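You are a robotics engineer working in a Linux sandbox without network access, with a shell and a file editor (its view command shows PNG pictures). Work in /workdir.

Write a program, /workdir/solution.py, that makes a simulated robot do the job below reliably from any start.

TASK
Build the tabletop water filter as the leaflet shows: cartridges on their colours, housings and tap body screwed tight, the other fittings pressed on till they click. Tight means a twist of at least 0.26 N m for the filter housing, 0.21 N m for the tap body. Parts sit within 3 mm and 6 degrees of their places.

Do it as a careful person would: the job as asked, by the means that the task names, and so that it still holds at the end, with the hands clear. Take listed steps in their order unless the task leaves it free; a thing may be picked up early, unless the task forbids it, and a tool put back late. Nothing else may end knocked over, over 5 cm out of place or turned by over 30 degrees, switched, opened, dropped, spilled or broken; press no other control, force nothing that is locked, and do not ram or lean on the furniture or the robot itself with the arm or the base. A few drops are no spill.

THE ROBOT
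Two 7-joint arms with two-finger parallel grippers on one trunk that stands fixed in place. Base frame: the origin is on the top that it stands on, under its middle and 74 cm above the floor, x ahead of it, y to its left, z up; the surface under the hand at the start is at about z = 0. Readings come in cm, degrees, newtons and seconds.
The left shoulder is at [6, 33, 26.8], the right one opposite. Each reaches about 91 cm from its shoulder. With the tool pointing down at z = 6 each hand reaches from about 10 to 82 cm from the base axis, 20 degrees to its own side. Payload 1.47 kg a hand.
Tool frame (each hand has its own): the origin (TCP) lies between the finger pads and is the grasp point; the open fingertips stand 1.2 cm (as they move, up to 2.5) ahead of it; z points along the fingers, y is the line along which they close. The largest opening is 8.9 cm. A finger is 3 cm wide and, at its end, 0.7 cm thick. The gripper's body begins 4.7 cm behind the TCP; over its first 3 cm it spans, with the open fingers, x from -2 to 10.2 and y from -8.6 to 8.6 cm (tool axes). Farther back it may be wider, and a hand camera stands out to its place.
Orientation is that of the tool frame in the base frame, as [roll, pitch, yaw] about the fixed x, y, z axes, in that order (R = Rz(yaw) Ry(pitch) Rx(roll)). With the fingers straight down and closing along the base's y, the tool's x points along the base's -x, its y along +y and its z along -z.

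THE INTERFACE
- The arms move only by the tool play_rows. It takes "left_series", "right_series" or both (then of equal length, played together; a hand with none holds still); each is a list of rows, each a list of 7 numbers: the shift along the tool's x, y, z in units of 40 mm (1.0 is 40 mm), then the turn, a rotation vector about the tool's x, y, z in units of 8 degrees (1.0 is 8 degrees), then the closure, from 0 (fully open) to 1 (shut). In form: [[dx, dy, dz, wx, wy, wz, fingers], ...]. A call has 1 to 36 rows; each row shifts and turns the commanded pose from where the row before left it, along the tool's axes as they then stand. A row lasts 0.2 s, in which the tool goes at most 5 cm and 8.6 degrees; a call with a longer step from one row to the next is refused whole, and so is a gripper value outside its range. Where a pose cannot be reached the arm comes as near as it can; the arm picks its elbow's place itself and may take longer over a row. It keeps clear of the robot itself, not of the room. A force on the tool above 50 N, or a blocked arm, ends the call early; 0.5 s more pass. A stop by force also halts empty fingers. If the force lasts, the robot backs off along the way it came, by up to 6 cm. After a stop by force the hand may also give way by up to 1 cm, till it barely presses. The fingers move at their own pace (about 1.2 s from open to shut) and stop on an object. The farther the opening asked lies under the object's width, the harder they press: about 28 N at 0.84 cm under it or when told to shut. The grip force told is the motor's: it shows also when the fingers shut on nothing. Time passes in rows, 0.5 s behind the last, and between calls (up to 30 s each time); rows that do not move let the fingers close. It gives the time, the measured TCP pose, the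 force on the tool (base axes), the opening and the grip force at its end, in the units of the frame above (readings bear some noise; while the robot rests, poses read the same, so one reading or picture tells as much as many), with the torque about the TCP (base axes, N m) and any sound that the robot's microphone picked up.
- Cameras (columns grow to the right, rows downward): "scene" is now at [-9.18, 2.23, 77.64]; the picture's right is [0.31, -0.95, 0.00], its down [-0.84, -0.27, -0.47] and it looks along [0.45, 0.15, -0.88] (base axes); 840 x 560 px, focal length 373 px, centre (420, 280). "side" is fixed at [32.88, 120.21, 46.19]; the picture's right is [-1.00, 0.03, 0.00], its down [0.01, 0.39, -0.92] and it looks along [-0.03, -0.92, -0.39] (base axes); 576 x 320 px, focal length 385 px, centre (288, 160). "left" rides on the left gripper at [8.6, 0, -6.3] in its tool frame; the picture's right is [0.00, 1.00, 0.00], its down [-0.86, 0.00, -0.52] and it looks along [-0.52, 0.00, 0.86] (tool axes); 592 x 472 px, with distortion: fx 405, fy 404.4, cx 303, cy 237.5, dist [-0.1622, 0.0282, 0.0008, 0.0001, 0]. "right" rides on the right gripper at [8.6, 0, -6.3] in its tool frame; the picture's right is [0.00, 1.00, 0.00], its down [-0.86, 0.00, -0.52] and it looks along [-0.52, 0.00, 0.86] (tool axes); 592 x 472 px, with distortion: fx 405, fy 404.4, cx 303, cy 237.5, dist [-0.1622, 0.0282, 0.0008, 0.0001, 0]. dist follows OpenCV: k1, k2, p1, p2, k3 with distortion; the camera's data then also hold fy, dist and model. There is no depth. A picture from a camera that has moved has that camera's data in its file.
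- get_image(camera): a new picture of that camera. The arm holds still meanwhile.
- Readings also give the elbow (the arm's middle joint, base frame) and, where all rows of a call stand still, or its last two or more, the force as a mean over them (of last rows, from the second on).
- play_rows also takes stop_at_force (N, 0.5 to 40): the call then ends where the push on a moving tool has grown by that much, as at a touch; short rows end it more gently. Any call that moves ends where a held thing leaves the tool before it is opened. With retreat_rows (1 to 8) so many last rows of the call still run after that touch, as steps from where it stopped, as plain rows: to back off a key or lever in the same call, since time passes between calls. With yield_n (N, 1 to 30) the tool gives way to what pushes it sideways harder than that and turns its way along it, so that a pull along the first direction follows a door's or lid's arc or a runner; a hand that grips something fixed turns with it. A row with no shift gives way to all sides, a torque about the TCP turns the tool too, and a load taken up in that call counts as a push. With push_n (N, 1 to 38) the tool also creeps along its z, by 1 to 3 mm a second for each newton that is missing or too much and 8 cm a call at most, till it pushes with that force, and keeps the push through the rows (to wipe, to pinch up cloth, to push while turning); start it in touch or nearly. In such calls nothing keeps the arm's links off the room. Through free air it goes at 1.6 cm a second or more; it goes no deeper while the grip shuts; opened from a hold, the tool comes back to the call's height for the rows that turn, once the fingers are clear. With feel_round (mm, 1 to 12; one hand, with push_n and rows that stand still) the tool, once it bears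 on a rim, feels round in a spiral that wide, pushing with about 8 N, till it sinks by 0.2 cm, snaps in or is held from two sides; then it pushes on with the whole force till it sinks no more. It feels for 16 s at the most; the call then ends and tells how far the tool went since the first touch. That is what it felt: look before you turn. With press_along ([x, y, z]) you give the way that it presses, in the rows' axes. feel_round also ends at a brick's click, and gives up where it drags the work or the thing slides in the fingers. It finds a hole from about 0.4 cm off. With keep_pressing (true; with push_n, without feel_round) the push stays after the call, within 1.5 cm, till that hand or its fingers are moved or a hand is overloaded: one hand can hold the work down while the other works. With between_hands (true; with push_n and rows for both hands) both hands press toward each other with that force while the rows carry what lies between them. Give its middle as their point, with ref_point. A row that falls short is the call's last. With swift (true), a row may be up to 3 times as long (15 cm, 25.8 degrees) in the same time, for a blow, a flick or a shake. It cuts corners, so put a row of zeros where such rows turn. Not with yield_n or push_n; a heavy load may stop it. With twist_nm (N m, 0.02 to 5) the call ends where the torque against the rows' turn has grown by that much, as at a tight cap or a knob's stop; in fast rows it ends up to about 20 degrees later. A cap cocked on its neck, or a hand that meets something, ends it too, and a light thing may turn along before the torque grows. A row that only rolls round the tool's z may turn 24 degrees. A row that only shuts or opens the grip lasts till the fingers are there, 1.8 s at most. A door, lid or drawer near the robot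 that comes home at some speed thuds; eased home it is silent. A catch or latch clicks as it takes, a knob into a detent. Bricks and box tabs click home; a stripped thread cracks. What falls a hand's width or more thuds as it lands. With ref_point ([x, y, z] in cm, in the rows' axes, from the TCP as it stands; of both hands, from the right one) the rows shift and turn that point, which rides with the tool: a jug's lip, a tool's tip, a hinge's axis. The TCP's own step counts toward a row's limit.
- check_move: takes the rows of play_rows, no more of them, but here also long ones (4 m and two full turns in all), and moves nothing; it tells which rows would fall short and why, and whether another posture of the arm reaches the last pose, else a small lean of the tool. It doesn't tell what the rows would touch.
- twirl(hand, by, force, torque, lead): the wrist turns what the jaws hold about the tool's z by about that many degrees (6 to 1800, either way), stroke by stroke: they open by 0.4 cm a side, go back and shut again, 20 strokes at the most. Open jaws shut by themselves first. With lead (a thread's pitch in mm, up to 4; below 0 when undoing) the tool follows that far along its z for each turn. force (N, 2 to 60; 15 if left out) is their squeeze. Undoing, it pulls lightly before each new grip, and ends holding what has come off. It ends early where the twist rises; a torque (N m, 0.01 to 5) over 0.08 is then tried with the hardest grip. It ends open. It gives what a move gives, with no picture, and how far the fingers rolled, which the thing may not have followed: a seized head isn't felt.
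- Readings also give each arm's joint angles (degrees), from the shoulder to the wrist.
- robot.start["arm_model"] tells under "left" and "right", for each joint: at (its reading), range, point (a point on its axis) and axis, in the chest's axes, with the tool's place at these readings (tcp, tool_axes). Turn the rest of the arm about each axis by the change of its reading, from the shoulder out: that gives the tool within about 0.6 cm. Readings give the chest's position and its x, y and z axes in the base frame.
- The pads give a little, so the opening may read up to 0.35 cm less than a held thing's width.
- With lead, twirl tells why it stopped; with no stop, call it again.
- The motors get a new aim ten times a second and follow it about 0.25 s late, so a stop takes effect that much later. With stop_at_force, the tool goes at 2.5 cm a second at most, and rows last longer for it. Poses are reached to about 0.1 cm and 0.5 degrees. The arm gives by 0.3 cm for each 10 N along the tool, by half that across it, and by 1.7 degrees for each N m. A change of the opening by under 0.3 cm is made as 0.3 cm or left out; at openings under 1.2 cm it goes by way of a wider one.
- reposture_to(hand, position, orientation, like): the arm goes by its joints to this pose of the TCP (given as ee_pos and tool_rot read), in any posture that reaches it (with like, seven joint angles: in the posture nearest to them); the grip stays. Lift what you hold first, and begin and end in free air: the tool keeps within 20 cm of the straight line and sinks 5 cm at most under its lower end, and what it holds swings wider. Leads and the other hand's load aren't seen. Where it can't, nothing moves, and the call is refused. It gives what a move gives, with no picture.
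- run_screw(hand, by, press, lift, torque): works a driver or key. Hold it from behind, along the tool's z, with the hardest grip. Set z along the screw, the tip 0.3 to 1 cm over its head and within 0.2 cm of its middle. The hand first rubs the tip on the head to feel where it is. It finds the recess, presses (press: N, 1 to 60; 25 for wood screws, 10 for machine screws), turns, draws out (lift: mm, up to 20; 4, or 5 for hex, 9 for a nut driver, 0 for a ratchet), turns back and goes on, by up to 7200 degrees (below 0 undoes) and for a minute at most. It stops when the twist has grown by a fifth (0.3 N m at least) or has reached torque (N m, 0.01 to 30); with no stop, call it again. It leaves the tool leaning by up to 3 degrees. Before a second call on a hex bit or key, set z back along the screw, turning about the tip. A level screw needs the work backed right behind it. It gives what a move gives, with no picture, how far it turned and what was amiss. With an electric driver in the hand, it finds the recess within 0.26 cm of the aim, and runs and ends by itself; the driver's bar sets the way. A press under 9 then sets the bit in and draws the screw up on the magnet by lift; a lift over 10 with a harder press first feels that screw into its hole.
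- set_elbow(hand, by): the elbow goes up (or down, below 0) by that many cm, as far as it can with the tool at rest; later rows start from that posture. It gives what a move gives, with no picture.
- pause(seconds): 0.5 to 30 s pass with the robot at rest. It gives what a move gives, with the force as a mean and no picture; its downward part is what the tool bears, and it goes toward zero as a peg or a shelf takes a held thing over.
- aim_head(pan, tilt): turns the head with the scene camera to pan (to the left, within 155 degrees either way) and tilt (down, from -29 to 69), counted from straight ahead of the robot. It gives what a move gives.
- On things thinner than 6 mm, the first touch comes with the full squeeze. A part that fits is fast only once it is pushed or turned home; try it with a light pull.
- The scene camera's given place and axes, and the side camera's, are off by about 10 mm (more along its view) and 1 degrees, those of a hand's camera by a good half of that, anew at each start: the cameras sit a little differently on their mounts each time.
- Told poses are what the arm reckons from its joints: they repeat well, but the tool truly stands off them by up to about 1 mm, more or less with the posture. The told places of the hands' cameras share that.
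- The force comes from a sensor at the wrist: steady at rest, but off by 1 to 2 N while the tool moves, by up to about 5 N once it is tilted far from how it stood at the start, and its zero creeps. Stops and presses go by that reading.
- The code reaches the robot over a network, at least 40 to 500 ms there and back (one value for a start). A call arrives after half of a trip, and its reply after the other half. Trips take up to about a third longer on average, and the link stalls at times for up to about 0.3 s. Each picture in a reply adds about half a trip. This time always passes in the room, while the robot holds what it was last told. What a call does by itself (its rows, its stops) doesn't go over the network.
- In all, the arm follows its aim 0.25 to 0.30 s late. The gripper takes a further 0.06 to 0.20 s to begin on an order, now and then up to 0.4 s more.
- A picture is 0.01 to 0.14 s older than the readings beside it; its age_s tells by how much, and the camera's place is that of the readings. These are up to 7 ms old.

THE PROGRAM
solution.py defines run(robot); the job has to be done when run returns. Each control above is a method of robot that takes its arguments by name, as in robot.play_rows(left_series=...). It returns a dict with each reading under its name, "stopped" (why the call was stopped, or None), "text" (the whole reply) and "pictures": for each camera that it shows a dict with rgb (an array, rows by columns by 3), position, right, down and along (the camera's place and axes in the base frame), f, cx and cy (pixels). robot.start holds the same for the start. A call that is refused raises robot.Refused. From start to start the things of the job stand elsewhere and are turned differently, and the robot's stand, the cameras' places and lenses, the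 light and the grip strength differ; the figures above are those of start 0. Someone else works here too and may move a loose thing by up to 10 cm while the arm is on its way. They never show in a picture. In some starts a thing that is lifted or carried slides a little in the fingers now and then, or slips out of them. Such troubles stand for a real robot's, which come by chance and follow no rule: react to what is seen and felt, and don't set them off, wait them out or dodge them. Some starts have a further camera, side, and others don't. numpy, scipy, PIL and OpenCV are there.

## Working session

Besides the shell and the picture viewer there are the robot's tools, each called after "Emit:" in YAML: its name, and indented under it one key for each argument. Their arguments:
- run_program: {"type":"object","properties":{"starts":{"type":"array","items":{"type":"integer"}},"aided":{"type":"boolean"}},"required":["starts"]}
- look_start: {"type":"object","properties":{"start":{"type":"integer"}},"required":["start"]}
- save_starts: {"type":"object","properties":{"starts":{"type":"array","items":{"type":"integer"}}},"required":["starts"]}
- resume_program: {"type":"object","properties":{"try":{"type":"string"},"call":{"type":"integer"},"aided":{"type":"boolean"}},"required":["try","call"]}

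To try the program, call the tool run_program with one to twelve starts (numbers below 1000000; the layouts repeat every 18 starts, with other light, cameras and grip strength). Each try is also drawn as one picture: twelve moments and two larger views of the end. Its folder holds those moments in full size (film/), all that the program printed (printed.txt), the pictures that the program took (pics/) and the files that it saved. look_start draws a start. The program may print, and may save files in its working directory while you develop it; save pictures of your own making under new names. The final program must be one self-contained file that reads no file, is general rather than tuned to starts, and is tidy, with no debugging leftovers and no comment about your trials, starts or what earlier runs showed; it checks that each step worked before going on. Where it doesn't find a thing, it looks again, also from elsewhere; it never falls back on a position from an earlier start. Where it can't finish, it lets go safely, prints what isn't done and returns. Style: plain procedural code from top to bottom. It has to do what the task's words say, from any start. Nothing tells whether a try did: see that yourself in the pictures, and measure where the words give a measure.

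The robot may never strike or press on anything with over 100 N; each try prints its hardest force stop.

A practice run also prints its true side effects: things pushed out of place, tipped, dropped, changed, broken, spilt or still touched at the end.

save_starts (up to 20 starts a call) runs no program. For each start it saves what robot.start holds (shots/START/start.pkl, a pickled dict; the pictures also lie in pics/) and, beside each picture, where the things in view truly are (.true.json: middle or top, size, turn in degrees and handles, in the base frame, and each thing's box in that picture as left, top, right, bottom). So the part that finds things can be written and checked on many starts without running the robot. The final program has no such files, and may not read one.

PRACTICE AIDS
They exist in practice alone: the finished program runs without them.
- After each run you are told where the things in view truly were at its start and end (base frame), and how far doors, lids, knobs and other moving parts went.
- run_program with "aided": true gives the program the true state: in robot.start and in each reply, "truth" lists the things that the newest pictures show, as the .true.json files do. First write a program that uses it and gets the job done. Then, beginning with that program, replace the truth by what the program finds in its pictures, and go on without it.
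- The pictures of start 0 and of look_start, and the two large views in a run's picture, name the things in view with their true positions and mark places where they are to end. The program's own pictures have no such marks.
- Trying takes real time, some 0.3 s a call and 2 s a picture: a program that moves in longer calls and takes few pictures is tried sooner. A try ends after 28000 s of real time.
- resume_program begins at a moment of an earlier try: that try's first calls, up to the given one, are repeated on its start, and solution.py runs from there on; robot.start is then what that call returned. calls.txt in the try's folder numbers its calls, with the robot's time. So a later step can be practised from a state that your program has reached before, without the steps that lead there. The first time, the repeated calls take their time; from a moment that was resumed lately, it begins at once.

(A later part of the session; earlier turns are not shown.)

```bash
cd /workdir && cat src/70_plan.py
```

```text
# ---------------------------------------------------------------- planning a move
# A way is a dict: hand, width of the hold, gap a side and slant on the way in, grasp (the tool's pose in the thing's
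# frame), goal (the thing's pose where it is let go) and final (whether that is its place in the filter).

ALL_ROUND = range(0, 360, 10)
CARTRIDGE = [((0,), (0, 0), 3.8, (6.4, 7.4), (5.5, 7.0, 4.0, 8.3, 2.4, 0.9))]
ELBOW = [((90, 270), (0, 0), 1.8, (1.0, 1.8), (1.5, 2.0)), ((0, 180), (0, -0.5), 2.8, (1.0,), (1.9, 2.3))]
HOLDS = {  # yaws of the tool, middle and width of the hold, heights of the fingertips from above and from the side
    "ring": [((0, 180), (0, 2.4), 0.8, (0.1, 0.18), ())],
    "yellow cartridge": CARTRIDGE, "black cartridge": CARTRIDGE, "green cartridge": CARTRIDGE,
    "housing": [((0,), (0, 0), 5.6, (7.0, 8.0), (6.0, 7.5, 4.5, 8.8, 2.5, 1.0))],
    "drip well": [((0, 180), (0, 0), 5.6, (0.7,), ()), ((90, 270), (0, 0), 6.6, (0.7,), ())],
    "tap washer": [((0,), (0, 0), 3.8, (0.1, 0.2), ())],
    "mineral cartridge": [((0,), (0, 0), 3.2, (5.2, 6.2), (4.5, 6.0, 3.0, 7.2, 1.0))],
    "drip grid": [(range(0, 360, 15), (2.06, 0), 1.28, (1.62,), ())],
    "tap body": [((0,), (0, 0), 2.8, (2.9, 3.5), (2.5, 3.3, 1.0))],
    "flow knob": [((0,), (0, 0), 2.8, (0.6, 1.1), (1.0,))],
    "gauge": [((0,), (0, 0), 4.0, (1.7, 2.2), (2.5, 2.0))],
    "orange elbow": ELBOW, "red elbow": ELBOW,
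    "spout": [((0, 180), (0.7, 0), 1.2, (6.0,), ()), ((90, 270), (0, 0), 1.2, (), (4.0, 5.0))],
}
SCREWED = {"housing": 0.26, "tap body": 0.21}  # the least twist, in N m
DROPPED = {"ring": 1.7, "tap washer": 0.65}  # how far above its place the fingertips have to stay
ENTRY = {"ring": 0, "yellow cartridge": 2.35, "black cartridge": 2.35, "green cartridge": 2.35, "housing": 0.9,
         "drip well": 0.5, "tap washer": 1.0, "drip grid": 1.45, "tap body": 0.95, "mineral cartridge": 1.3, "flow knob": 1.3,
         "gauge": 1.3, "orange elbow": 1.3, "red elbow": 1.3, "spout": 1.3}  # how far above its seat a thing may meet it
FROM_ABOVE, FROM_ASIDE = (0, 15, -15, 30, -30), (45, -45, 60, -60, 70, -70, 35, -35)  # tilts of the tool off a thing's axis
FROM_BELOW = (90, -90, 110, -110, 120, -120, 135, -135, 145, -145)
EMPTY = dict.fromkeys(("tight", "near", "roomy"), np.zeros(MAP_SHAPE, np.float32))


def grasps(kind, tilts):
    """The ways to hold a thing with the tool tilted off its axis; a camera lowered or behind an arch sees less well."""
    found = []
    for yaws, centre, width, tips, sides in HOLDS[kind]:
        for tilt in tilts:
            sin, cos = abs(np.sin(np.radians(tilt))), abs(np.cos(np.radians(tilt)))
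            if abs(tilt) <= 30:
                places = [(rank + max(tilt / 5, -tilt / 2.5), 0.75 * (tilt != 0), tip + 1.5 * sin) for rank, tip in enumerate(tips)]
            else:
                dips = (0.6, 0.45) if kind not in ROUND else (min(width / 2 - 0.35, 2.0), 0.8)
                places = [(rank + 3 * shallow, dip - 1.5 * cos, height)
                          for rank, height in enumerate(sides) for shallow, dip in enumerate(dips)]
            for cost, past, height in places:
                pose = pointing_down((np.sign(tilt) * past, 0, height), 0, tilt) @ shift(0, 0, -fingertip(width))
                found += [{"cost": cost + 6 * ((kind, yaw) == ("spout", 0)), "width": width, "tips": height,
                           "grasp": placed(*centre, 0, yaw) @ pose} for yaw in yaws]
    return found


def end_grasps(kind):
    """The ways to hold a short thing that lies on its side between its two ends."""
    length = SHAPES[kind]["points"][:, 2].max()
    across = shift(0, 0, length / 2) @ turn((1, 0, 0), 90)
    return [{"cost": 3 * aside ** 2 + 10 * (0.55 - dip) ** 2 - 1.5, "width": length,
             "grasp": turn(UP, spin) @ across @ turn(UP, flip) @ shift(aside, 0, dip - fingertip(length))}
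            for spin, flip in product((0,) if kind in ROUND else ALL_ROUND, (0, 180))
            for dip, aside in product((0.55, 0.2, -0.1), (0, 0.5, -0.5, 1, -1, 1.3, -1.3)) if length < 7]


def bend_grasps(kind):
    """The ways to hold a spout that lies on its side by its bend."""
    return [{"cost": 3, "width": 1.6, "grasp": shift(3.35, 0, 7) @ turn((0, 1, 0), angle) @ shift(0, 0, 3.13)
             @ turn((1, 0, 0), side) @ turn(UP, flip) @ shift(0, 0, 0.4 - fingertip(1.6))}
            for angle, side, flip in product(range(-60, 61, 30), (90, -90), (0, 180)) if kind == "spout"]


def askew_grasps(kind):
    """The ways to hold an elbow with the edges of the pads, which may then be turned a little off its nose."""
    return [{"cost": 0, "width": 1.8, "tips": tip,
             "grasp": turn(UP, 90 + angle) @ pointing_down((1.05, 0, tip), flip) @ shift(0, 0, -fingertip(1.8))}
            for angle, flip, tip in product((20, -20), (0, 180), (1.0, 1.8)) if kind.endswith("elbow")]


def touches(kind):
    """The ways to set the shut fingertips on a point of a thing, given by tilt and by where along the tips it is."""
    return [{"cost": abs(tilt) / 2 + 2 * abs(along), "width": 0,
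             "grasp": pointing_down((0, 0, 0), yaw, tilt) @ shift(along, 0, -fingertip(0))}
            for tilt, along in [(tilt, 1.5 * np.sign(tilt)) for tilt in FROM_ABOVE + (45, 55)] + [(0, 0.8), (0, -0.8)]
            for yaw in ((0,) if kind in ROUND else ALL_ROUND)]


def spins(kind):
    return ALL_ROUND if kind in ROUND else (0,)


def crowding(pose, width, gap, room, own):
    """A cost for how close the gripper comes to things as it opens by gap a side; None where it would touch one."""
    if lean(pose) > 76 or abs(pose[2, 1]) > 0.55:
        return None
    fingers, rest = (carry(pose, np.vstack(pair)) for pair in zip(gripper_points(width), gripper_points(width + 2 * gap)))
    if headroom(room["tight"], fingers) < 0.07 or min(headroom(room["near"], rest), headroom(own, rest)) < 0.3:
        return None
    return 2.0 * sum((headroom(room["near"], fingers) < 0, headroom(room["roomy"], fingers) < 0,
                      headroom(room["roomy"], rest) < 1))


def own_map(kind, pose):
    heights = np.zeros(MAP_SHAPE, np.float32)
    stamp(heights, SHAPES[kind], pose)
    return widened(heights, 0.5)


def parked_robot(hand):
    """Balls round the mast and the other arm at its park."""
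    return np.vstack([MAST, standing_balls(OTHER[hand], S[OTHER[hand]]["parked"])])


def reaches(hand, pose, width, room):
    """Whether the arm can hold the tool at the pose, clear of the robot and the room."""
    return is_clear(hand, posture(hand, pose), hand_points(width), parked_robot(hand), room)


def strain(hand, pose):
    """A cost for the wrist being very far from the shoulder or very near, for leaning, and for a wound-up roll."""
    *_, lean_x, lean_y, yaw = polar(hand, pose)
    reach = np.linalg.norm((pose[:3, 3] - 24 * pose[:3, 2] - S[hand]["points"][1])[:2])
    return (max(reach - 62, 0) / 3 + max(27 - reach, 0) / 1.5 + reach / 40
            + (yaw / 110) ** 2 + max(lean_y, 0) / 25 + abs(lean_x) / 30 + lean(pose) ** 2 / 1200)


def way_in(way, at, room, own):
    """The slant along which the hand can come to its grip: from straight above, or else along the tool; or None."""
    hand, width, gap = way["hand"], way["width"], way["gap"]
    if not reaches(hand, at, width + 2 * gap, room):
        return None
    for slant in (UP, at[:3, 2] / at[2, 2])[:1 + (14 < lean(at) < 56)]:
        if (all(reaches(hand, raised(at, up, slant), width + 2 * gap, room) for up in (5, 2.5))
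                and all(crowding(raised(at, up, slant), width, gap, room, own) is not None for up in (0.7, 1.5, 2.5, 4))):
            return slant
    return None


def is_among(hand, at, places):
    """Whether the hand's tool pose is about one of the (hand, pose) places."""
    return any(hand == whose and np.linalg.norm(at[:3, 3] - other[:3, 3]) < 1.2
               and np.linalg.norm(turn_vector(inverse(at) @ other)) < 22 for whose, other in places)


def ways_to_take(kind, pose, holds, room, banned, own=None):
    """The ways in which a hand can take a thing with one of the holds, spun where it is round; the best first."""
    if time.process_time() > S["deadline"]:
        return
    own, ways, tried = own_map(kind, pose) if own is None else own, [], list(banned)
    for hold in holds:
        for spin in spins(kind):
            grasp = turn(UP, spin) @ hold["grasp"]
            at = pose @ grasp
            for rank, gap in enumerate((0.8, 0.5, 0.3) if hold["width"] else (0,)):
                cost = crowding(at, hold["width"], gap, room, own)
                if cost is not None:
                    cost += hold["cost"] + 2 * rank + 8 * abs(at[2, 1])
                    ways += [{**hold, "hand": hand, "gap": gap, "spin": spin, "grasp": grasp,
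                              "cost": cost + strain(hand, at) + 1.5 * (hand != S["busy"])}
                             for hand in ([hold["hand"]] if "hand" in hold else HANDS)]
                    break
    for way in sorted(ways, key=lambda way: way["cost"]):
        at = pose @ way["grasp"]
        way["slant"] = None if is_among(way["hand"], at, tried) else way_in(way, at, room, own)
        if way["slant"] is not None:
            tried.append((way["hand"], at))
            yield way


def release_pose(kind, goal, way):
    """Where a thing is let go: above the goal if the fingertips need that to stay clear."""
    tips = carry(goal @ way["grasp"], gripper_points(way["width"])[0])[:, 2].min()
    floor = lowest(kind, goal) + (DROPPED.get(kind, 0.12) if way["final"] else 0.12)
    return raised(goal, max(floor - tips, 0))


def ways_to_put(kind, goal, way, yaws, room):
    """The way, with each of the goal's yaws in which its hand can leave the thing there; the best first."""
    own, options = own_map(kind, goal), []
    stroke = 30 if way["final"] and kind in SCREWED else 0
    for yaw in yaws:
        pose = placed(*goal[:3, 3], yaw) @ shift(*-goal[:3, 3]) @ goal
        release = release_pose(kind, pose, way)
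        costs = [crowding(release @ turn(UP, part) @ way["grasp"], way["width"], 0.3, room, own)
                 for part in range(-stroke, stroke + 1, 10)]
        if None not in costs:
            options.append((np.mean(costs) + strain(way["hand"], release @ way["grasp"]), yaw, pose, release))
    for cost, _, pose, release in sorted(options, key=lambda option: option[:2]):
        if all(reaches(way["hand"], release @ turn(UP, part) @ way["grasp"], way["width"], room) for part in {-stroke, stroke}):
            yield {**way, "goal": pose, "cost": way["cost"] + cost}


def endings(kind, pose, goal, room, banned):
    """The holds, each with its hand, with which a thing can be put in its place. A lying spout cannot be stood up."""
    ends, tilts = [], (0,) if kind in SCREWED else FROM_ASIDE if kind == "spout" and not upright(pose) else FROM_ABOVE
    for holds in (grasps(kind, tilts), askew_grasps(kind)):
        for hold, hand in product(holds, HANDS):
            ways = (way for way in ways_to_put(kind, goal, {**hold, "hand": hand, "final": True}, spins(kind), room)
                    if not is_among(hand, way["goal"] @ way["grasp"], banned))
            ends += islice((way for way in islice(ways, 4) if brings(kind, park_pose(hand), S[hand]["parked"], way, room)), 1)
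        if ends:
            break
    return ends


def free_spots(radius, hands, near, room):
    """Places with that much room on the bare table or in a tray, which the hands reach well; the best first."""
    heights = room["exact"][::2, ::2]
    on_table, in_tray = (cv2.distanceTransform(level.astype(np.uint8), cv2.DIST_L2, 5)[::3, ::3] / 2
                         for level in (S["bare"] & (heights < 0.1), S["table"] & (np.abs(heights - 0.5) < 0.05)))
    free, spots = on_table + in_tray, GROUND[::3, ::3] + (in_tray > 0)[..., None] * 0.5 * UP
    cost = (np.linalg.norm(spots - near, axis=2) / 15 + np.maximum(radius + 6 - free, 0)
            + np.maximum(np.abs(spots[..., 0] - 32) - 14, 0) / 2)
    for hand in HANDS:
        distance = np.linalg.norm((spots - S[hand]["points"][1])[..., :2], axis=2)
        cost += (1 if hand in hands else 0.2) * (np.maximum(distance - 56, 0) ** 2 / 25 + np.maximum(28 - distance, 0) / 2)
    cost[free < radius + 1.5] = np.inf
    while cost.min() < 30:
        spot = spots[np.unravel_index(cost.argmin(), cost.shape)]
        above = [(hand, pointing_down(spot + 10 * UP, bearing(spot - S[hand]["points"][1]))) for hand in set(hands)]
        good = all(reaches(hand, pose, 4, room) for hand, pose in above)
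        cost[np.linalg.norm(spots - spot, axis=2) < (8 if good else 4)] = np.inf
        if good:
            yield spot


def ways_aside(kind, rest, way, taker, near, room):
    """The way, with goals at free spots where the thing rests in the given pose for the taker's hand."""
    radius = np.linalg.norm(carry(rest, SHAPES[kind]["points"])[:, :2], axis=1).max()
    for spot in islice(free_spots(radius, (way["hand"], taker), near, room), 5):
        yield from islice(ways_to_put(kind, shift(*spot) @ rest, {**way, "final": False}, range(0, 360, 40), room), 4)


def way_to_room(points, heights):
    """The shift, of up to 6 cm past nothing else, that takes a thing's points farthest from all that is tall."""
    table = cv2.resize(np.float32(S["table"]), MAP_SHAPE[::-1])
    crowd = cv2.GaussianBlur(np.maximum(np.minimum(heights, 12), 12 - 12 * table), (0, 0), 3.5 / CELL)
    floor = min(headroom(heights, points), 0) - 0.15
    shifts = [step for angle in range(0, 360, 15)
              for step in takewhile(lambda step: headroom(heights, points + step) > floor,
                                    np.outer(np.arange(1, 6.1, 0.5), heading(angle)))]
    if not shifts:
        raise Trouble("a part is hemmed in")
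    return min(shifts, key=lambda step: crowd[cells(points.mean(axis=0) + step)])


def hover_pose(kind, pose, way):
    """The tool's pose for a close look at a thing before it is gripped: with the fingertips clear above it."""
    top = carry(pose, SHAPES[kind]["points"])[:, 2].max()
    tips = carry(pose @ way["grasp"], gripper_points(way["width"])[0])[:, 2].min()
    return raised(pose @ way["grasp"], max(top + 1.5 - tips, 3.5), way["slant"])


def hover_height(kind, way):
    """How far above its goal a thing is held for a look at both."""
    return 2.5 if not way["final"] else 11 if kind == "housing" else ENTRY[kind] + 2.2


def brings(kind, start, angles, way, room):
    """Whether the arm finds a way from the start, with the thing in its hand, to the hover over the goal."""
    load = hand_points(way["width"], carry(inverse(way["grasp"]), SHAPES[kind]["points"][::3]))
    end = raised(release_pose(kind, way["goal"], way) @ way["grasp"], hover_height(kind, way))
    return route(way["hand"], start, angles, end, load, room, parked_robot(way["hand"])) is not None


def route_from_park(hand, goal, width, room):
    return route(hand, park_pose(hand), S[hand]["parked"], goal, hand_points(width), room, parked_robot(hand))


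def has_route(kind, pose, way, room):
    """Whether the arm finds a way from its park to the thing, and with the thing to the goal."""
    hand, at = way["hand"], pose @ way["grasp"]
    there = route_from_park(hand, hover_pose(kind, pose, way), way["width"] + 2 * way["gap"], room)
    return there and brings(kind, at, solve(hand, there[-1], at, 12), way, room)


@lru_cache(maxsize=None)
def resting_holds(kind, tilts, lying):
    """A thing's rests, lying or standing, and the holds with which it can be left so on the table."""
    rests, holds, kept = [np.eye(4)], grasps(kind, tilts), []
    if lying:
        sides = [side for side in (LYING if kind in ROUND else LOOKS[kind][3]) if side[0]]
        rests = [resting(kind, *side) @ turn(UP, spin) for side in sides for spin in spins(kind)]
        holds += end_grasps(kind) + bend_grasps(kind)
    owns = [own_map(kind, rest) for rest in rests]
    for hold in holds if rests else []:
        at, own = min(((rest @ hold["grasp"], own) for rest, own in zip(rests, owns)), key=lambda pair: lean(pair[0]))
        if crowding(raised(at, 0.1), hold["width"], 0.3, EMPTY, own) is not None:
            kept.append({**hold, "cost": hold["cost"] + lean(at) ** 2 / 1200})
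    return rests, kept


def next_move(kind, pose, ends, room, banned, depth):
    """A move after which depth more take the thing to its place with one of the endings; or None."""
    if depth == 0:
        ways = ({**way, "goal": way["goal"] @ turn(UP, -way["spin"])}
                for way in islice(ways_to_take(kind, pose, ends if upright(pose) or kind == "spout" else [], room, banned), 8))
        return next((way for way in ways if has_route(kind, pose, way, room)), None)
    choices, near = [], (middle(SHAPES[kind], pose) + ends[0]["goal"][:3, 3]) / 2 * (1, 1, 0)
    if not upright(pose) and (depth > 1 or kind == "spout"):
        choices.append(resting_holds(kind, FROM_ASIDE + FROM_BELOW, True))
    if kind != "spout":
        choices.append(resting_holds(kind, FROM_ABOVE if upright(pose) else FROM_ASIDE, False))
    for rests, holds in choices:
        for way in islice(ways_to_take(kind, pose, holds, room, banned), 8):
            taker = min(ends, key=lambda end: end["cost"] - 2 * (end["hand"] == way["hand"]))["hand"]
            moves = ways_aside(kind, min(rests, key=lambda rest: lean(rest @ way["grasp"])), way, taker, near, room)
            for move in islice((move for move in moves if next_move(kind, move["goal"], ends, room, [], depth - 1)), 2):
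                if has_route(kind, pose, move, room):
                    return move
    return None


def plan(thing, goal, banned, depths=(0, 1, 2)):
    """A thing's next move: to its place if a hand can do that, or else to a free spot to be gripped anew; or None."""
    kind, room = thing["kind"], map_room(others_than(thing))
    ends = {}
    for margin, depth, around in product(MARGINS, depths, PARKS):
        choose_park(around)
        S["margin"], S["deadline"] = margin, time.process_time() + 10 + 15 * depth
        if (margin, around) not in ends:
            ends[margin, around] = endings(kind, thing["pose"], goal, room, banned)
        way = ends[margin, around] and next_move(kind, thing["pose"], ends[margin, around], room, banned, depth)
        if way:
            return way
    return None
```

```bash
cd /workdir && cat src/80_handle.py
```

```text
# ---------------------------------------------------------------- taking a thing

GIVE = np.array([[0.025, 0, 0.016], [0, 0.011, 0], [0.016, 0, 0.05]])  # of the tool in cm per N: outward, across, up


def set_grip(hand, width):
    S[hand]["grip"] = width
    command("play_rows", **{hand + "_series": rows_through(np.eye(4), [np.eye(4)], width)})


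def rise(hand, height):
    play(hand, line(tool(hand), raised(tool(hand), height)))


def lower(hand, aim, newtons, slow=1.0, slant=UP):
    """Goes over the aim and down to it, slowly on the last stretch, till a touch; returns how far it stays above it."""
    height = max(tool(hand)[2, 3] - aim[2, 3], 0)
    over, near = raised(aim, height, slant), raised(aim, min(slow, height), slant)
    play(hand, line(tool(hand), over) + line(over, near, 0.5) + line(near, aim, 0.2), stop_at_force=newtons)
    return tool(hand)[2, 3] - aim[2, 3]


def give(hand, force):
    """The shift that takes this force off a tool that bears on something."""
    outward = turn(UP, bearing(tool(hand)[:3, 3] - S[hand]["points"][1]))[:3, :3]
    return outward @ GIVE @ outward.T @ force


def holds_it(way):
    return max(way["width"] - (0.75 if way["width"] < 1 else 0.45), 0.1) < opening(way["hand"]) < way["width"] + 0.35


def take(thing, way):
    """Looks at a thing from just above it, and grips it."""
    hand, kind, grasp, others = way["hand"], thing["kind"], way["grasp"], others_than(thing)
    make_room(hand)
    S["busy"], S[hand]["grip"] = hand, way["width"] + 2 * way["gap"]
    hover, views = hover_pose(kind, thing["pose"], way), []
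    travel(hand, hover)
    if kind == "spout" and upright(thing["pose"]):  # from the grip its arch is seen edge-on
        views = look_aside(hand, hover[:3, 3])
        travel(hand, hover)
    if abs(opening(hand) - S[hand]["grip"]) > 0.35:
        set_grip(hand, S[hand]["grip"])
    views.append(look(hand))
    level, tipped = (best_variant(kind, thing["pose"], views, others, (20, 10, 5, 3), 0.3, slack) for slack in (0.3, 4))
    quality, pose = tipped if tipped[0] > 1.15 * level[0] else level
    pose = settle(kind, at_rest(kind, pose), views, others, (3, 2), 0.03, 0.3)[0]
    note("see", kind, quality, inverse(thing["pose"]) @ pose, len(views), view=views[0], pose=pose)
    if quality < FAIR - 0.05 * S["searches"]:
        raise Lost("the %s is not where it was" % kind)
    change, thing["pose"] = inverse(thing["pose"]) @ pose, pose
    S["room"] = map_room(others)
    blocked = all(crowding(raised(pose @ grasp, ease), way["width"], way["gap"] - ease, S["room"], own_map(kind, pose)) is None
                  for ease in (0, 0.15))
    if blocked or np.linalg.norm(change[:3, 3]) > 2 or np.linalg.norm(turn_vector(change)) > 15:
        raise Moved("the %s lies differently" % kind)
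    beyond = 0.25 if kind == "ring" else 0
    tare(hand)
    short = lower(hand, raised(pose @ grasp, -beyond), 6, 0.6, way["slant"]) - beyond
    note("down", kind, short, inverse(pose @ grasp) @ tool(hand), S["reading"]["stopped"])
    if short > (0.15 if kind in DROPPED else 0.4):
        raise Trouble("the fingers met something beside the %s" % kind)
    for _ in range(3):
        if felt(hand)[2] > 1.5:
            play(hand, [shift(*give(hand, felt(hand)[:3] - 0.3 * UP)) @ tool(hand)])
            note("eased", felt(hand), inverse(pose @ grasp) @ tool(hand))
    held = inverse(grasp) @ inverse(pose) @ raised(pose, -short, way["slant"])
    set_grip(hand, 0)
    note("grip", kind, opening(hand), S["reading"][hand + "_gripper_force"])
    if not holds_it(way):
        raise Trouble("the fingers did not get the %s" % kind)
    hold(hand, kind, held)


def hold(hand, kind, held):
    """Keeps the pose of a thing in the tool's frame."""
    S[hand]["held"], S[hand]["load"] = held, carry(held, SHAPES[kind]["points"][::3])


def find_in_hand(view, kind, way):
    """Finds how the thing sits in the fingers; returns whether it has slid."""
    hand, form, sights = way["hand"], SHAPES[kind], [(view, open_part(view))]
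    pads, pose = tool(hand) @ shift(0, 0, fingertip(way["width"]) - 1), tool(hand) @ S[hand]["held"]
    firm, loose = [0.12, 0.05, 0.05, 0.4, 0.6, 2], [0.3, 0.05, 0.3, 0.7, 4, 3]
    if kind == "ring":
        firm, loose = [0.25, 0.25, 0.08, 3, 3, 3], [0.3, 0.25, 0.3, 4, 4, 3]
    best, quality, _ = refine(sights, form, pose, pads, firm, (12, 7, 4, 2, 2))
    downs = [-UP, pads[:3, 2]][:1 + (lean(pads) > 20)]
    slid = [refine(sights, form, shift(*down * far) @ pads @ turn((0, 1, 0), angle) @ inverse(pads) @ pose, pads, loose, (12, 5))
            for down in downs for far in (0, 0.5, 1, 1.5) for angle in (0, -8, 8, -16, 16)]
    other, other_quality, _ = refine(sights, form, max(slid, key=lambda fit: fit[1])[0], pads, loose, (4, 2, 2))
    note("held", kind, quality, inverse(pads) @ best @ inverse(pose) @ pads, "|", other_quality, inverse(pads) @ other @ inverse(pose) @ pads, view=view, pose=other if other_quality > 1.15 * quality + 0.02 else best)
    lifted = (other @ inverse(pose) @ pads - pads)[2, 3] > 0.3  # things slide down, hardly ever up
    if other_quality > (2 if lifted and kind != "ring" else 1.15) * quality + 0.02:
        best = other
    hold(hand, kind, inverse(tool(hand)) @ best)
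    change = inverse(pose) @ best
    return np.linalg.norm(change[:3, 3]) > 0.5 or np.linalg.norm(turn_vector(change)) > 5


def find_base(view, way):
    """Fits the base anew, and moves the way's goal and all that is mounted with it; returns whether it has shifted."""
    base, form, axes = S["base"]["pose"], SHAPES["base"], shift(*way["goal"][:3, 3])
    sights = [(view, open_part(view, hiders(view, "base", base, S["things"])))]
    pose, quality, _ = refine(sights, form, base, axes, [0.3, 0.3, 0.1, 0.05, 0.05, 1], (10, 5, 3, 2))
    shown = pick(sights[0][1], project(view, before(view, base), outline(view, form, before(view, base))[0])).sum()
    for doubt, offsets in ((0.4, [(0, 0)]), (0.25, product((-8, -4, 0, 4, 8), repeat=2))):
        if quality < doubt and shown > 40:
            wide = max((refine(sights, form, shift(x, y, 0) @ base, axes, [2, 2, 0.1, 0.05, 0.05, 6], (50, 30, 16, 8, 4, 2))
                        for x, y in offsets), key=lambda fit: fit[1])
            pose, quality = wide[:2] if wide[1] > max(1.3 * quality, 0.38) else (pose, quality)
    change, goal = pose @ inverse(base), way["goal"]
    note("base", "base", quality, shown, inverse(goal) @ change @ goal, view=view if quality < 0.45 else None, pose=pose)
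    way["goal"], S["base"]["pose"] = change @ goal, pose
    for thing in S["things"]:
        if thing.get("mounted"):
            thing["pose"] = change @ thing["pose"]
    return np.linalg.norm((way["goal"] - goal)[:3, 3]) > 0.6


# ---------------------------------------------------------------- putting it down

PRESSED = ("mineral cartridge", "flow knob", "gauge", "orange elbow", "red elbow", "spout")
FLIMSY = ("ring", "tap washer", "drip well", "drip grid")  # a push would tip these in the fingers
TRIALS = ((0, 0), (-0.17, 0), (0.17, 0), (-0.08, 0.15), (0.08, -0.15), (0.08, 0.15), (-0.08, -0.15), (-0.34, 0), (0.34, 0))


def aim_of(kind, way):
    """The tool's pose for letting the thing go."""
    way["grasp"] = inverse(S[way["hand"]]["held"])
    return release_pose(kind, way["goal"], way) @ way["grasp"]


def bring(thing, way, height):
    """Carries the thing to that height over its goal, and there sees where exactly both are."""
    hand, kind = way["hand"], thing["kind"]
    for _ in range(3):
        travel(hand, raised(aim_of(kind, way), height))
        if not sight(thing, way):
            return
        if crowding(raised(aim_of(kind, way), 0.5), way["width"], 0.2, S["room"], EMPTY["near"]) is None:
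            raise Trouble("the %s has slid in the fingers" % kind)


def sight(thing, way):
    """Takes a picture of the held thing over its goal; returns whether either has shifted."""
    hand = way["hand"]
    if opening(hand) < way["width"] / 8:
        raise Lost("the %s has slipped out" % thing["kind"])
    view = look(hand)
    slid = find_in_hand(view, thing["kind"], way)
    thing["pose"] = tool(hand) @ S[hand]["held"]
    if way["final"] and find_base(view, way):
        S["room"] = map_room(others_than(thing))
        return True
    return slid


def let_go(thing, way):
    hand = way["hand"]
    thing["pose"] = at_rest(thing["kind"], tool(hand) @ S[hand]["held"])
    S[hand]["load"] = None
    if not S[hand]["grip"]:
        set_grip(hand, max(opening(hand), way["width"]) + 0.6)
    if thing["kind"] == "spout" and upright(thing["pose"]):  # a finger may stand under its arch
        play(hand, line(tool(hand), tool(hand) @ shift(0, 0, -4), 1), stop_at_force=8)
    rise(hand, 7)


def comes_free(thing, way):
    """Lifts the held thing with a light pull; returns whether it came. One that sits fast is left where it is."""
    hand = way["hand"]
    if not play(hand, line(tool(hand), raised(tool(hand), 1.2), 0.15), stop_at_force=10):
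        return True
    let_go(thing, way)
    if thing["kind"] not in PRESSED:
        raise Halt("the %s is stuck" % thing["kind"])
    thing["mounted"] = True
    return False


def set_down(thing, way, leeway=0.5):
    """Leaves the thing at a free spot. If it touches early, the spot is not free or it has slid down in the fingers."""
    hand, kind = way["hand"], thing["kind"]
    bring(thing, way, 2.5)
    short = lower(hand, raised(aim_of(kind, way), -0.7), 4, 1.3) - 0.7
    note("set", kind, short)
    if short > leeway:
        raise Trouble("the spot for the %s is not free" % kind)
    hold(hand, kind, inverse(tool(hand)) @ raised(tool(hand), -short) @ S[hand]["held"])
    let_go(thing, way)


def clicked():
    return "snap" in S["heard"] or "click" in S["heard"]


def push(hand, forces, floor=-np.inf):
    """Pushes straight down with one force after the other, till a click or the floor is reached; then lets up."""
    start, sent = tool(hand), np.zeros(3)
    for newtons in forces:
        lacking = felt(hand)[:3] - newtons * UP
        if clicked() or tool(hand)[2, 3] < floor:
            break
        if lacking[2] < -1.5:
            step = give(hand, lacking)
            play(hand, [shift(*step) @ tool(hand)] * 2)
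            sent += step
            note("push", newtons, felt(hand)[:3], (tool(hand) - start)[:3, 3], S["heard"])
    play(hand, [shift(*((tool(hand) - start)[:3, 3] - sent)) @ tool(hand)])


def gives_way(hand):
    """Pushes harder and harder; returns whether the held fitting clicks, or at least sinks."""
    height = tool(hand)[2, 3]
    push(hand, (11, 17, 17, 22, 22, 26, 26, 30), height - 2)
    return clicked() or tool(hand)[2, 3] < height - 0.3


def insert(thing, way):
    """Brings the thing onto its seat, and pushes a fitting on; where it catches, tries round about."""
    hand, kind = way["hand"], thing["kind"]
    entry, beyond = ENTRY[kind], 0 if kind in DROPPED else 0.7 if kind in PRESSED else 0.3
    limit = entry + 0.35 if kind in SCREWED else np.clip(entry - 0.5, 0.3, 0.75)
    bring(thing, way, hover_height(kind, way))
    tare(hand)
    if kind == "housing" and (lower(hand, raised(aim_of(kind, way), entry + 2), 5, 0) > 0.5 or sight(thing, way)):
        raise Trouble("the housing does not go over its cartridge")
    aim = aim_of(kind, way)
    for offset in TRIALS:
        offset = turn(UP, bearing(aim[:3, 0]))[:3, :3] @ (*offset, -beyond)
        short = lower(hand, shift(*offset) @ aim, 3.5, entry + beyond + 0.3) - beyond
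        note("touch", kind, short, turn(UP, -bearing(aim[:3, 0]))[:2, :2] @ (tool(hand)[:2, 3] - aim[:2, 3]), felt(hand), S["heard"])
        if short > entry + 0.9:
            break
        for forces in ((6,), (11,) * 4) if kind not in FLIMSY else ((2.5,),):
            if short > limit and not clicked():
                push(hand, forces, aim[2, 3] + limit - 0.1)
                short = lower(hand, raised(tool(hand), aim[2, 3] - beyond - tool(hand)[2, 3]), 3.5, 3) - beyond
                note("felt", kind, short, turn(UP, -bearing(aim[:3, 0]))[:2, :2] @ (tool(hand)[:2, 3] - aim[:2, 3]), S["heard"])
        if kind not in PRESSED and short < limit:
            return
        if kind in PRESSED and (clicked() or short < 0.95 and gives_way(hand) or short < 0.3 and kind != "spout"):
            return
        rise(hand, entry + 0.4 - short)
    raise Trouble("the %s does not go onto its seat" % kind)


def free_turn(hand, pose, width, sense):
    """How far the upright tool can turn from the pose, to the left (1) or to the right (-1), up to 280 degrees."""
    angles, others = joints(hand), rest_of_robot(hand)
    angles[6] += roll_sense(hand) * turn_vector(inverse(tool(hand)) @ pose)[2]
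    for angle in range(10, 281, 10):
        angles[6] -= roll_sense(hand) * sense * 10
        if (abs(angles[6]) > ROLL_LIMIT - 8 or not is_clear(hand, angles, hand_points(width), others, S["room"])
                or crowding(pose @ turn(UP, -sense * angle), width, 0.45, S["room"], EMPTY["near"]) is None):
            return angle - 10
    return 280


def roll_rows(degrees, pace, width):
    """Rows that roll the tool about its own axis."""
    count = int(abs(degrees) / pace) + 1
    return rows_through(np.eye(4), [turn(UP, degrees * (k + 1) / count) for k in range(count)], width)


def tighten(hand, twist):
    """Turns on in small steps; returns whether the thing then bears the twist with some to spare."""
    start = tool(hand)
    while felt(hand)[5] < 1.4 * twist and turn_vector(inverse(start) @ tool(hand))[2] < 15:
        step = np.clip(5 * (1.7 * twist - felt(hand)[5]), 0.8, 2)
        check_free(hand, play(hand, [tool(hand) @ turn(UP, step)] * 2))
        note("twist", felt(hand)[5], bearing(tool(hand)[:3, 0]), S["heard"])
    return felt(hand)[5] > 1.1 * twist


def stroke(hand, kind, width, height, axis, pace):
    """Turns the held thing as far as there is room, pressing lightly; returns the angle, and whether the twist rose."""
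    start, guard = tool(hand), {"push_n": 5, "twist_nm": 1.3 * SCREWED[kind]}
    span = max(free_turn(hand, pointing_down((*start[:2, 3], height), bearing(start[:3, 0])), width, -1), 20)
    if axis is None:
        stopped = command("play_rows", **{hand + "_series": roll_rows(span, pace, 0)}, **guard)["stopped"]
    else:
        stopped = play(hand, [about(axis, -angle) @ start for angle in np.linspace(0, span, int(span / 8.4) + 2)[1:]], **guard)
    return (bearing(start[:3, 0]) - bearing(tool(hand)[:3, 0]) + 20) % 360 - 20, stopped or felt(hand)[5] > SCREWED[kind]


def grip_anew(hand, width, height, axis):
    """Opens, rolls back and grips again: upright on the axis if that is given, or else giving way to a side force."""
    aside = give(hand, felt(hand)[:3] * (0.5, 0.5, 0))
    set_grip(hand, width + 0.9)
    pose = shift(*aside[:2], height - tool(hand)[2, 3]) @ tool(hand)
    pose = pose if axis is None else pointing_down((*axis[:2], height), bearing(pose[:3, 0]))
    rows = rows_through(tool(hand), line(tool(hand), pose), width + 0.9)
    rows += roll_rows(-free_turn(hand, pose, width, 1), 23.9, width + 0.9) + roll_rows(0, 1, width + 0.9)
    S[hand]["grip"] = 0
    command("play_rows", **{hand + "_series": rows + roll_rows(0, 1, 0)})


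def screw(thing, way):
    """Screws the thing on, stroke by stroke, watching that it sinks; once it is tight, opens and rolls back."""
    hand, kind, width = way["hand"], thing["kind"], way["width"]
    axis, height = (tool(hand) @ S[hand]["held"])[:3, 3], way["goal"][2, 3] + way["tips"] + fingertip(width) + 0.1
    turned, sunk, first_roll = 0, 0, joints(hand)[6]
    while turned < min(400 + 4000 * sunk, 2200):
        start = tool(hand)
        angle, stiff = stroke(hand, kind, width, height, axis, 23.9 if turned < 470 else 8.4)
        turned, sunk = turned + max(angle, 20), sunk + start[2, 3] - tool(hand)[2, 3]
        note("stroke", kind, angle, turned, sunk, (tool(hand) - start)[:3, 3], felt(hand), bool(stiff))
        if stiff and tighten(hand, SCREWED[kind]):
            if sunk < 0.3:
                raise Trouble("the %s has jammed on its thread" % kind)
            set_grip(hand, width + 0.9)
            rows = roll_rows((first_roll - joints(hand)[6]) * roll_sense(hand), 23.9, width + 0.9)
            return check_free(hand, command("play_rows", **{hand + "_series": rows})["stopped"])
        grip_anew(hand, width, height, axis)
        axis = None
    raise Trouble("the %s does not come tight" % kind)


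def touch(kind, point):
    """Sets the shut fingertips of the better placed hand on a point of a thing; returns that hand."""
    S["deadline"] = np.inf
    for S["margin"], around in product(MARGINS, PARKS):
        choose_park(around)
        for way in islice(ways_to_take(kind, shift(*point), touches(kind), S["room"], [], EMPTY["near"]), 8):
            hand, aim = way["hand"], shift(*point) @ way["grasp"]
            if not route_from_park(hand, raised(aim, 2.5, way["slant"]), opening(hand), S["room"]):
                continue
            S["busy"], S[hand]["grip"] = hand, 0
            make_room(hand)
            travel(hand, raised(aim, 2.5, way["slant"]))
            set_grip(hand, 0)
            tare(hand)
            lower(hand, raised(aim, -0.4), 4, 1.8, way["slant"])
            note("bear", kind, hand, tool(hand)[2, 3] - aim[2, 3], lean(aim), felt(hand))
            return hand
    raise Trouble("no fingertip gets at the %s" % kind)


def press_home(thing, way):
    """Presses on the top of a fitting with the fingertips, harder than a grip can."""
    top = way["goal"][:3, 3] + SHAPES[thing["kind"]]["points"][:, 2].max() * UP
    hand = way["hand"] = touch(thing["kind"], top)
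    push(hand, (12, 22, 30, 36), top[2] - 1.5)
    rise(hand, 7)


def wipe_down(thing, way):
    """Wipes outward the side on which a ring has caught on its socket, so that it drops."""
    high_side = heading(bearing(-thing["pose"][:3, 2]))
    hand = way["hand"] = touch("ring", way["goal"][:3, 3] + 2.5 * high_side + 1.5 * UP)
    play(hand, [raised(tool(hand), -0.4)] * 2)
    note("wipe", felt(hand))
    play(hand, [shift(*(0.45 * high_side)) @ tool(hand)] * 3)
    rise(hand, 7)


def drag(thing):
    """Drags a thing that no hand can take toward more room, with the fingertips on its top."""
    kind, points = thing["kind"], carry(thing["pose"], SHAPES[thing["kind"]]["points"])
    S["room"] = map_room(others_than(thing))
    step = way_to_room(points, S["room"]["exact"])
    hand = touch(kind, points[points[:, 2] > points[:, 2].max() - 0.15].mean(axis=0))
    pressing = raised(tool(hand), -0.25)
    poses = [pressing] + line(pressing, shift(*step) @ pressing, 0.4)
    play(hand, list(takewhile(lambda pose: headroom(S["room"]["tight"], carry(pose, tool_points(hand))) > 0, poses)),
         stop_at_force=12)
    note("dragged", kind, step, felt(hand), S["reading"]["stopped"])
    rise(hand, 7)
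    raise Lost("the %s has been dragged" % kind)


def seen_on_seat(views, kind, goal, others):
    """The pose in which pictures show a thing that was left on its seat: home, too high, or caught on one side."""
    form, height = SHAPES.get("seated " + kind, SHAPES[kind]), ENTRY[kind] or 1.25
    socket = [(SHAPES["socket"], goal)] if kind == "ring" else []
    sights = [(view, open_part(view, hiders(view, kind, goal, others) + socket)) for view in views]
    guesses = [goal, raised(goal, 0.6)] + [
        goal @ shift(*(0.15 * heading(side) + height / 2 * UP)) @ turn(heading(side - 90), 10.5 * height)
        for side in range(0, 360, 45) if kind in FLIMSY]
    fits = [refine(sights, form, guess, guess, [0.15, 0.15, 0.3, 2, 2, 8], (10, 6, 4, 2, 2)) for guess in guesses]
    return max(fits, key=lambda fit: fit[1] * (1.1 if fit is fits[0] else 1))[:2]


def in_place(thing, way):
    """Whether pictures show the thing in its place; keeps where it is seen."""
    kind, views = thing["kind"], [look(way["hand"])]
    thing["pose"] = way["goal"]
    find_base(views[0], way)
    if kind in FLIMSY + ("spout",):  # from one side alone, a tilt may pass for a shift
        S["room"] = map_room(S["things"])
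        views += look_aside(way["hand"], way["goal"][:3, 3])
    thing["pose"], quality = seen_on_seat(views, kind, way["goal"], others_than(thing))
    off = inverse(way["goal"]) @ thing["pose"]
    note("after", kind, quality, off, "true", true_rel(_TN.get(kind, kind), way["goal"]), view=views[-1], pose=thing["pose"])
    if kind == "spout" and quality < FAIR:
        raise Lost("the spout is not on the tap")
    return (quality > 0.2 and np.linalg.norm(off[:2, 3]) < 0.35 and off[2, 3] < max(0.35, 0.7 * ENTRY[kind])
            and np.linalg.norm(turn_vector(off)[:2]) < 4.5)


def fit(thing, way):
    """Puts the held thing in its place, and makes sure that it is there."""
    hand, kind, S["heard"] = way["hand"], thing["kind"], ""
    insert(thing, way)
    if kind in PRESSED and not clicked():
        gives_way(hand)
    if kind in SCREWED:
        screw(thing, way)
    let_go(thing, way)
    if kind in PRESSED and kind != "spout" and not clicked():
        press_home(thing, way)
    seated = in_place(thing, way)
    for _ in range(4):
        if kind == "ring" and not seated:
            wipe_down(thing, way)
            seated = in_place(thing, way)
    if not (clicked() if kind in PRESSED else seated or kind in SCREWED):
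        raise Trouble("the %s does not sit right" % kind)
    thing.update(pose=way["goal"], mounted=True)
```

```bash
cd /workdir && cat src/90_job.py; cat x/a.py; cat build.py; cat dev.py
```

```text
# ---------------------------------------------------------------- the job

def on_deck(at, height=0.0):
    return shift(*at, DECK + height)


STEPS = ([("ring", on_deck(at)) for at in SOCKETS.values()]
         + [(colour + " cartridge", on_deck(at)) for colour, at in SOCKETS.items()]
         + [("housing", on_deck(at, 0.45)) for at in SOCKETS.values()]
         + [("tap washer", on_deck(STUD)), ("drip well", on_deck(WELL_FRAME)), ("mineral cartridge", on_deck(STUBS["pink"])),
            ("drip grid", on_deck(WELL_FRAME, 0.35)), ("tap body", on_deck(STUD, 0.6)),
            ("flow knob", on_deck(STUBS["blue"])), ("orange elbow", on_deck(STUBS["orange"])),
            ("red elbow", on_deck(STUBS["red"])), ("gauge", on_deck(STUBS["grey"])), ("spout", on_deck(STUD, 5.6))])


def loose(kind):
    return [thing for thing in S["things"] if thing["kind"] == kind and not thing.get("mounted")]


def neighbours(things):
    """The other loose things that lie close to one of these, the nearest first."""
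    apart = [(np.linalg.norm((middle(SHAPES[thing["kind"]], thing["pose"]) - middle(SHAPES[other["kind"]], other["pose"]))[:2]),
              other) for thing in things for kind in COUNTS for other in loose(kind) if other is not thing]
    return [other for distance, other in sorted(apart, key=lambda pair: pair[0]) if distance < 12]


def choose(kind, goal, banned):
    """A loose thing of the kind and its next move, if need be after a new search; or a neighbour's; or no move."""
    for anew in (False, True):
        if anew:
            doubtful = loose(kind)
            S["things"] = [thing for thing in S["things"] if not any(thing is other for other in doubtful)]
            seek(kind)
        astray = [thing for thing in loose(kind) if np.linalg.norm((thing["pose"] - goal)[:2, 3]) < 4]
        candidates = astray or sorted(loose(kind), key=lambda thing: not upright(thing["pose"]))
        for bans, thing in product((banned, [])[:1 + bool(banned)], candidates):
            way = plan(thing, goal, bans)
            if way:
                return thing, way
    for thing in neighbours(loose(kind)):
        way = plan(thing, S["base"]["pose"] @ dict(STEPS)[thing["kind"]], banned, (1, 2))
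        if way:
            return thing, way
    if not loose(kind):
        raise Trouble("no %s was found" % kind)
    return loose(kind)[0], None


def free_hand(thing, way):
    """Leaves the hand empty and clear, with what it held standing at a free spot."""
    hand, kind = way["hand"], thing["kind"]
    if S[hand]["load"] is None:
        if opening(hand) < way["width"] + 0.4:
            set_grip(hand, way["width"] + 2 * way["gap"])
        return rise(hand, np.clip(lacking_height(tool(hand), tool_points(hand), map_room(S["things"]), 0), 0, 12))
    if not comes_free(thing, way):
        return
    rise(hand, 10 if kind == "housing" and way["final"] else 3)
    way["grasp"], rest = inverse(S[hand]["held"]), way["goal"]
    rest = shift(*-middle(SHAPES[kind], rest)[:2], -lowest(kind, rest)) @ rest
    for S["margin"] in MARGINS[:2]:
        for aside in list(islice(ways_aside(kind, rest, way, hand, tool(hand)[:3, 3] * (1, 1, 0), S["room"]), 0, 20, 2)):
            with suppress(Trouble):
                return set_down(thing, aside, 2.3)
    raise Trouble("there is no free spot for it")


def move(thing, way, banned):
    """Makes one move of a thing. If that fails, the hand is freed and the hold is not tried again."""
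    places = [(way["hand"], thing["pose"] @ way["grasp"])]
    try:
        take(thing, way)
        places.append((way["hand"], way["goal"] @ way["grasp"]))
        if DECK in supports(thing["kind"], thing["pose"][:3, 3]) and not comes_free(thing, way):
            return
        if way["final"]:
            fit(thing, way)
        else:
            set_down(thing, way)
    except Trouble as trouble:
        note("TROUBLE", trouble, said())
        banned += places
        free_hand(thing, way)


def mount(kind, place):
    """Puts a thing of the kind in its place on the base, by way of free spots where it has to be gripped anew."""
    banned, S["searches"] = [], 0
    for _ in range(12):
        thing, way = choose(kind, S["base"]["pose"] @ place, banned)
        S["room"] = map_room(S["things"])
        note("PLAN", thing["kind"], way["hand"], way["final"], lean(thing["pose"] @ way["grasp"]), lean(way["goal"] @ way["grasp"]), way["width"], way["gap"], thing["pose"][:3, 3]) if way else note("NO PLAN", thing["kind"], thing["pose"])
        try:
            if way:
                move(thing, way, banned)
            else:
                drag(thing)
        except Moved as trouble:
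            note("MOVED", trouble)
            continue
        except Lost as trouble:
            note("LOST", trouble, said())
            hand = S["busy"]
            last = thing["pose"] if S[hand]["load"] is None else tool(hand) @ S[hand]["held"]
            S["things"], S[hand]["load"] = others_than(thing), None
            seek(thing["kind"], hand, middle(SHAPES[thing["kind"]], last))
        if thing.get("mounted"):
            return
    raise Trouble("it did not go on in many tries")


def withdraw():
    """Sets down whatever is still held, and takes both arms out of the way."""
    for hand in sorted(HANDS, key=lambda hand: hand != S["busy"]):
        with suppress(Trouble, Lost, Halt):
            if S[hand]["load"] is not None:
                lower(hand, raised(tool(hand), -tool(hand)[2, 3]), 4, 0)
                S[hand]["load"] = None
                set_grip(hand, opening(hand) + 0.8)
                rise(hand, 10)
            S["room"] = map_room(S["things"])
            park(hand)


def run(robot):
    S.clear()
    S.update(robot=robot, reading=robot.start, views=[], fine={}, things=[], heard="", busy=None, bumps=0)
    learn_arms(robot.start)
    steps = list(STEPS)
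    try:
        survey()
        while steps:
            mount(*steps[0])
            steps.pop(0)
    except (Trouble, Lost, Halt) as trouble:
        print("Stopped, because %s. Not done: %s." % (trouble, ", ".join(kind for kind, _ in steps)))
    withdraw()
def _start(robot):
    robot=_Rec(robot); S.clear(); S.update(robot=robot,reading=robot.start,views=[],fine={},heard='',searches=0,busy=None,things=[],bumps=0)
    return robot
def _steps(which):
    for k in which:
        kind,loc=STEPS[k]; S['step']=k; S['cap']=min(S['reading']['t']+520,LIMIT); save_state()
        try: mount(kind,loc)
        except Exception as e:
            note('ERROR',kind,repr(e),_tb.format_exc()[-400:] if not isinstance(e,Trouble) else '',said()); print('ERR',kind,repr(e)[:60])
            if any(S[h]['load'] is not None for h in HANDS) or S['bumps'] or S['reading']['t']>LIMIT: return
    S['cap']=1e9; withdraw()
def run(robot):
    t0=_tm.time(); robot=_start(robot); learn_arms(robot.start)
    survey(); note('things',[t['kind'][:5] for t in S['things']])
    for kind in DRAG.get(_ST,[]):
        t=loose(kind)[0]; c=middle(SHAPES[kind],t['pose']); S['searches']=0
        try: drag(t)
        except Lost:
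            S['things']=others_than(t); seek(kind,S['busy'],c)
            note('result',kind,t['pose'][2,2],[(middle(SHAPES[kind],u['pose'])-c,u['pose'][2,2]) for u in loose(kind)])
        except Trouble as e: note('ERROR',kind,e)
    _steps(WHICH.get(_ST,range(len(STEPS))))
    print(round(S['reading']['t']),round(_tm.time()-t0),round(_tm.process_time()))
LIMIT=2300
WHICH={26:[]}
DRAG={26:['red elbow','flow knob','gauge','green cartridge','drip grid','housing','tap washer','mineral cartridge','tap body','orange elbow']}
DROP={113:[11,14,16],115:[4,13,15,17]}
_bring=bring
def bring(thing,way,height):
    k=S['step']
    if k in DROP.get(_ST,[]) and way['final']:
        DROP[_ST].remove(k); hand=way['hand']; rng=np.random.default_rng(_ST*100+k)
        with suppress(Trouble): travel(hand,shift(*rng.normal(size=2)*1.2,0)@raised(aim_of(thing['kind'],way),height+rng.uniform(1,8)))
        set_grip(hand,opening(hand)+.6); note('DROPPED',thing['kind'],tool(hand)[:3,3])
        raise Lost('test drop')
    return _bring(thing,way,height)
import sys,glob
src=''.join(open(f).read().rstrip('\n')+'\n\n' for f in sorted(glob.glob('/workdir/src/*.py'))).rstrip('\n')+'\n'
open('/workdir/core.py','w').write(src)
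if len(sys.argv)>1: src+=open('/workdir/dev.py').read()+'\n'+open(sys.argv[1]).read()
if len(sys.argv)>1 or '--final' in sys.argv or True: open('/workdir/solution.py','w').write(src)

# ---- development recorder
import pickle as _pk, time as _tm, os as _os, traceback as _tb
_ST=int(_os.getcwd().split('start')[-1].split('_')[0]) if 'start' in _os.getcwd() else -1
class _Rec:
    def __init__(s, robot):
        s._r=robot; s.start=robot.start; s.Refused=robot.Refused; s.n=0; s.f=open('log.pkl','wb'); _pk.dump(('start',{},robot.start,0),s.f); s.t=_tm.process_time(); s.truth=None
    def __getattr__(s, name):
        def f(**kw):
            cpu=_tm.process_time()-s.t
            if S['reading']['t']>S.get('cap',1e9): S['cap']=1e9; raise TimeoutError('cap')
            try: r=getattr(s._r,name)(**kw)
            except s.Refused as e:
                _pk.dump((name,kw,str(e),cpu),s.f); s.f.flush(); s.n+=1; s.t=_tm.process_time(); raise
            r['wall']=_tm.time(); _pk.dump((name,kw,r,cpu),s.f); s.f.flush(); s.n+=1; s.t=_tm.process_time()
            if name=='get_image': s.truth=r.get('truth')
            return r
        return f
def _fmt(a):
    if isinstance(a,np.ndarray) and a.shape==(4,4): a=np.r_[a[:3,3],turn_vector(a)]
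    if isinstance(a,(np.ndarray,list,tuple)): return '['+' '.join(_fmt(x) for x in a)+']'
    if isinstance(a,(float,np.floating)): return ('%.2f'%a).replace('-0.00','0').replace('0.00','0') if abs(a)<10 else '%.1f'%a
    return str(a)
def note(*a,view=None,pose=None):
    n=getattr(S['robot'],'n',0)
    open('notes.txt','a').write('%d %.0f '%(n,S['reading']['t'])+' '.join(_fmt(x) for x in a)+'\n')
    if view is not None:
        q=project(view,before(view,pose),outline(view,SHAPES[a[1]],before(view,pose),400)[0]); im=view['image'][...,::-1].copy()
        for p in q: cv2.circle(im,tuple(np.round(p*8).astype(int)),3,(0,255,0),-1,cv2.LINE_AA,3)
        _os.makedirs('o',exist_ok=True); cv2.imwrite('o/%04d_%s.jpg'%(n,a[0]),cv2.rotate(im,cv2.ROTATE_180),[1,88])
def save_state():
    _pk.dump({k:v for k,v in S.items() if k not in('robot','views','room','reading')},open('state%04d.pkl'%S['robot'].n,'wb'))
def said():
    t=S['reading']['text']; return ' / '.join(l for l in t.split('\n') if not l.startswith(('left_','right_','chest','head','t:')))[:400]
def true_rel(name,goal):
    T=[t for t in S['robot'].truth or [] if t['name']==name]
    if not T: return None
    t=min(T,key=lambda t:np.linalg.norm(np.array(t['centre'][:2])-goal[:2,3])); return np.r_[np.array(t['centre'][:2])-goal[:2,3],t['foot_top_z'][0]-TOP,t['tilt'],t['yaw']]
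_TN={'housing':'filter housing','ring':'sealing ring','gauge':'pressure gauge'}
```

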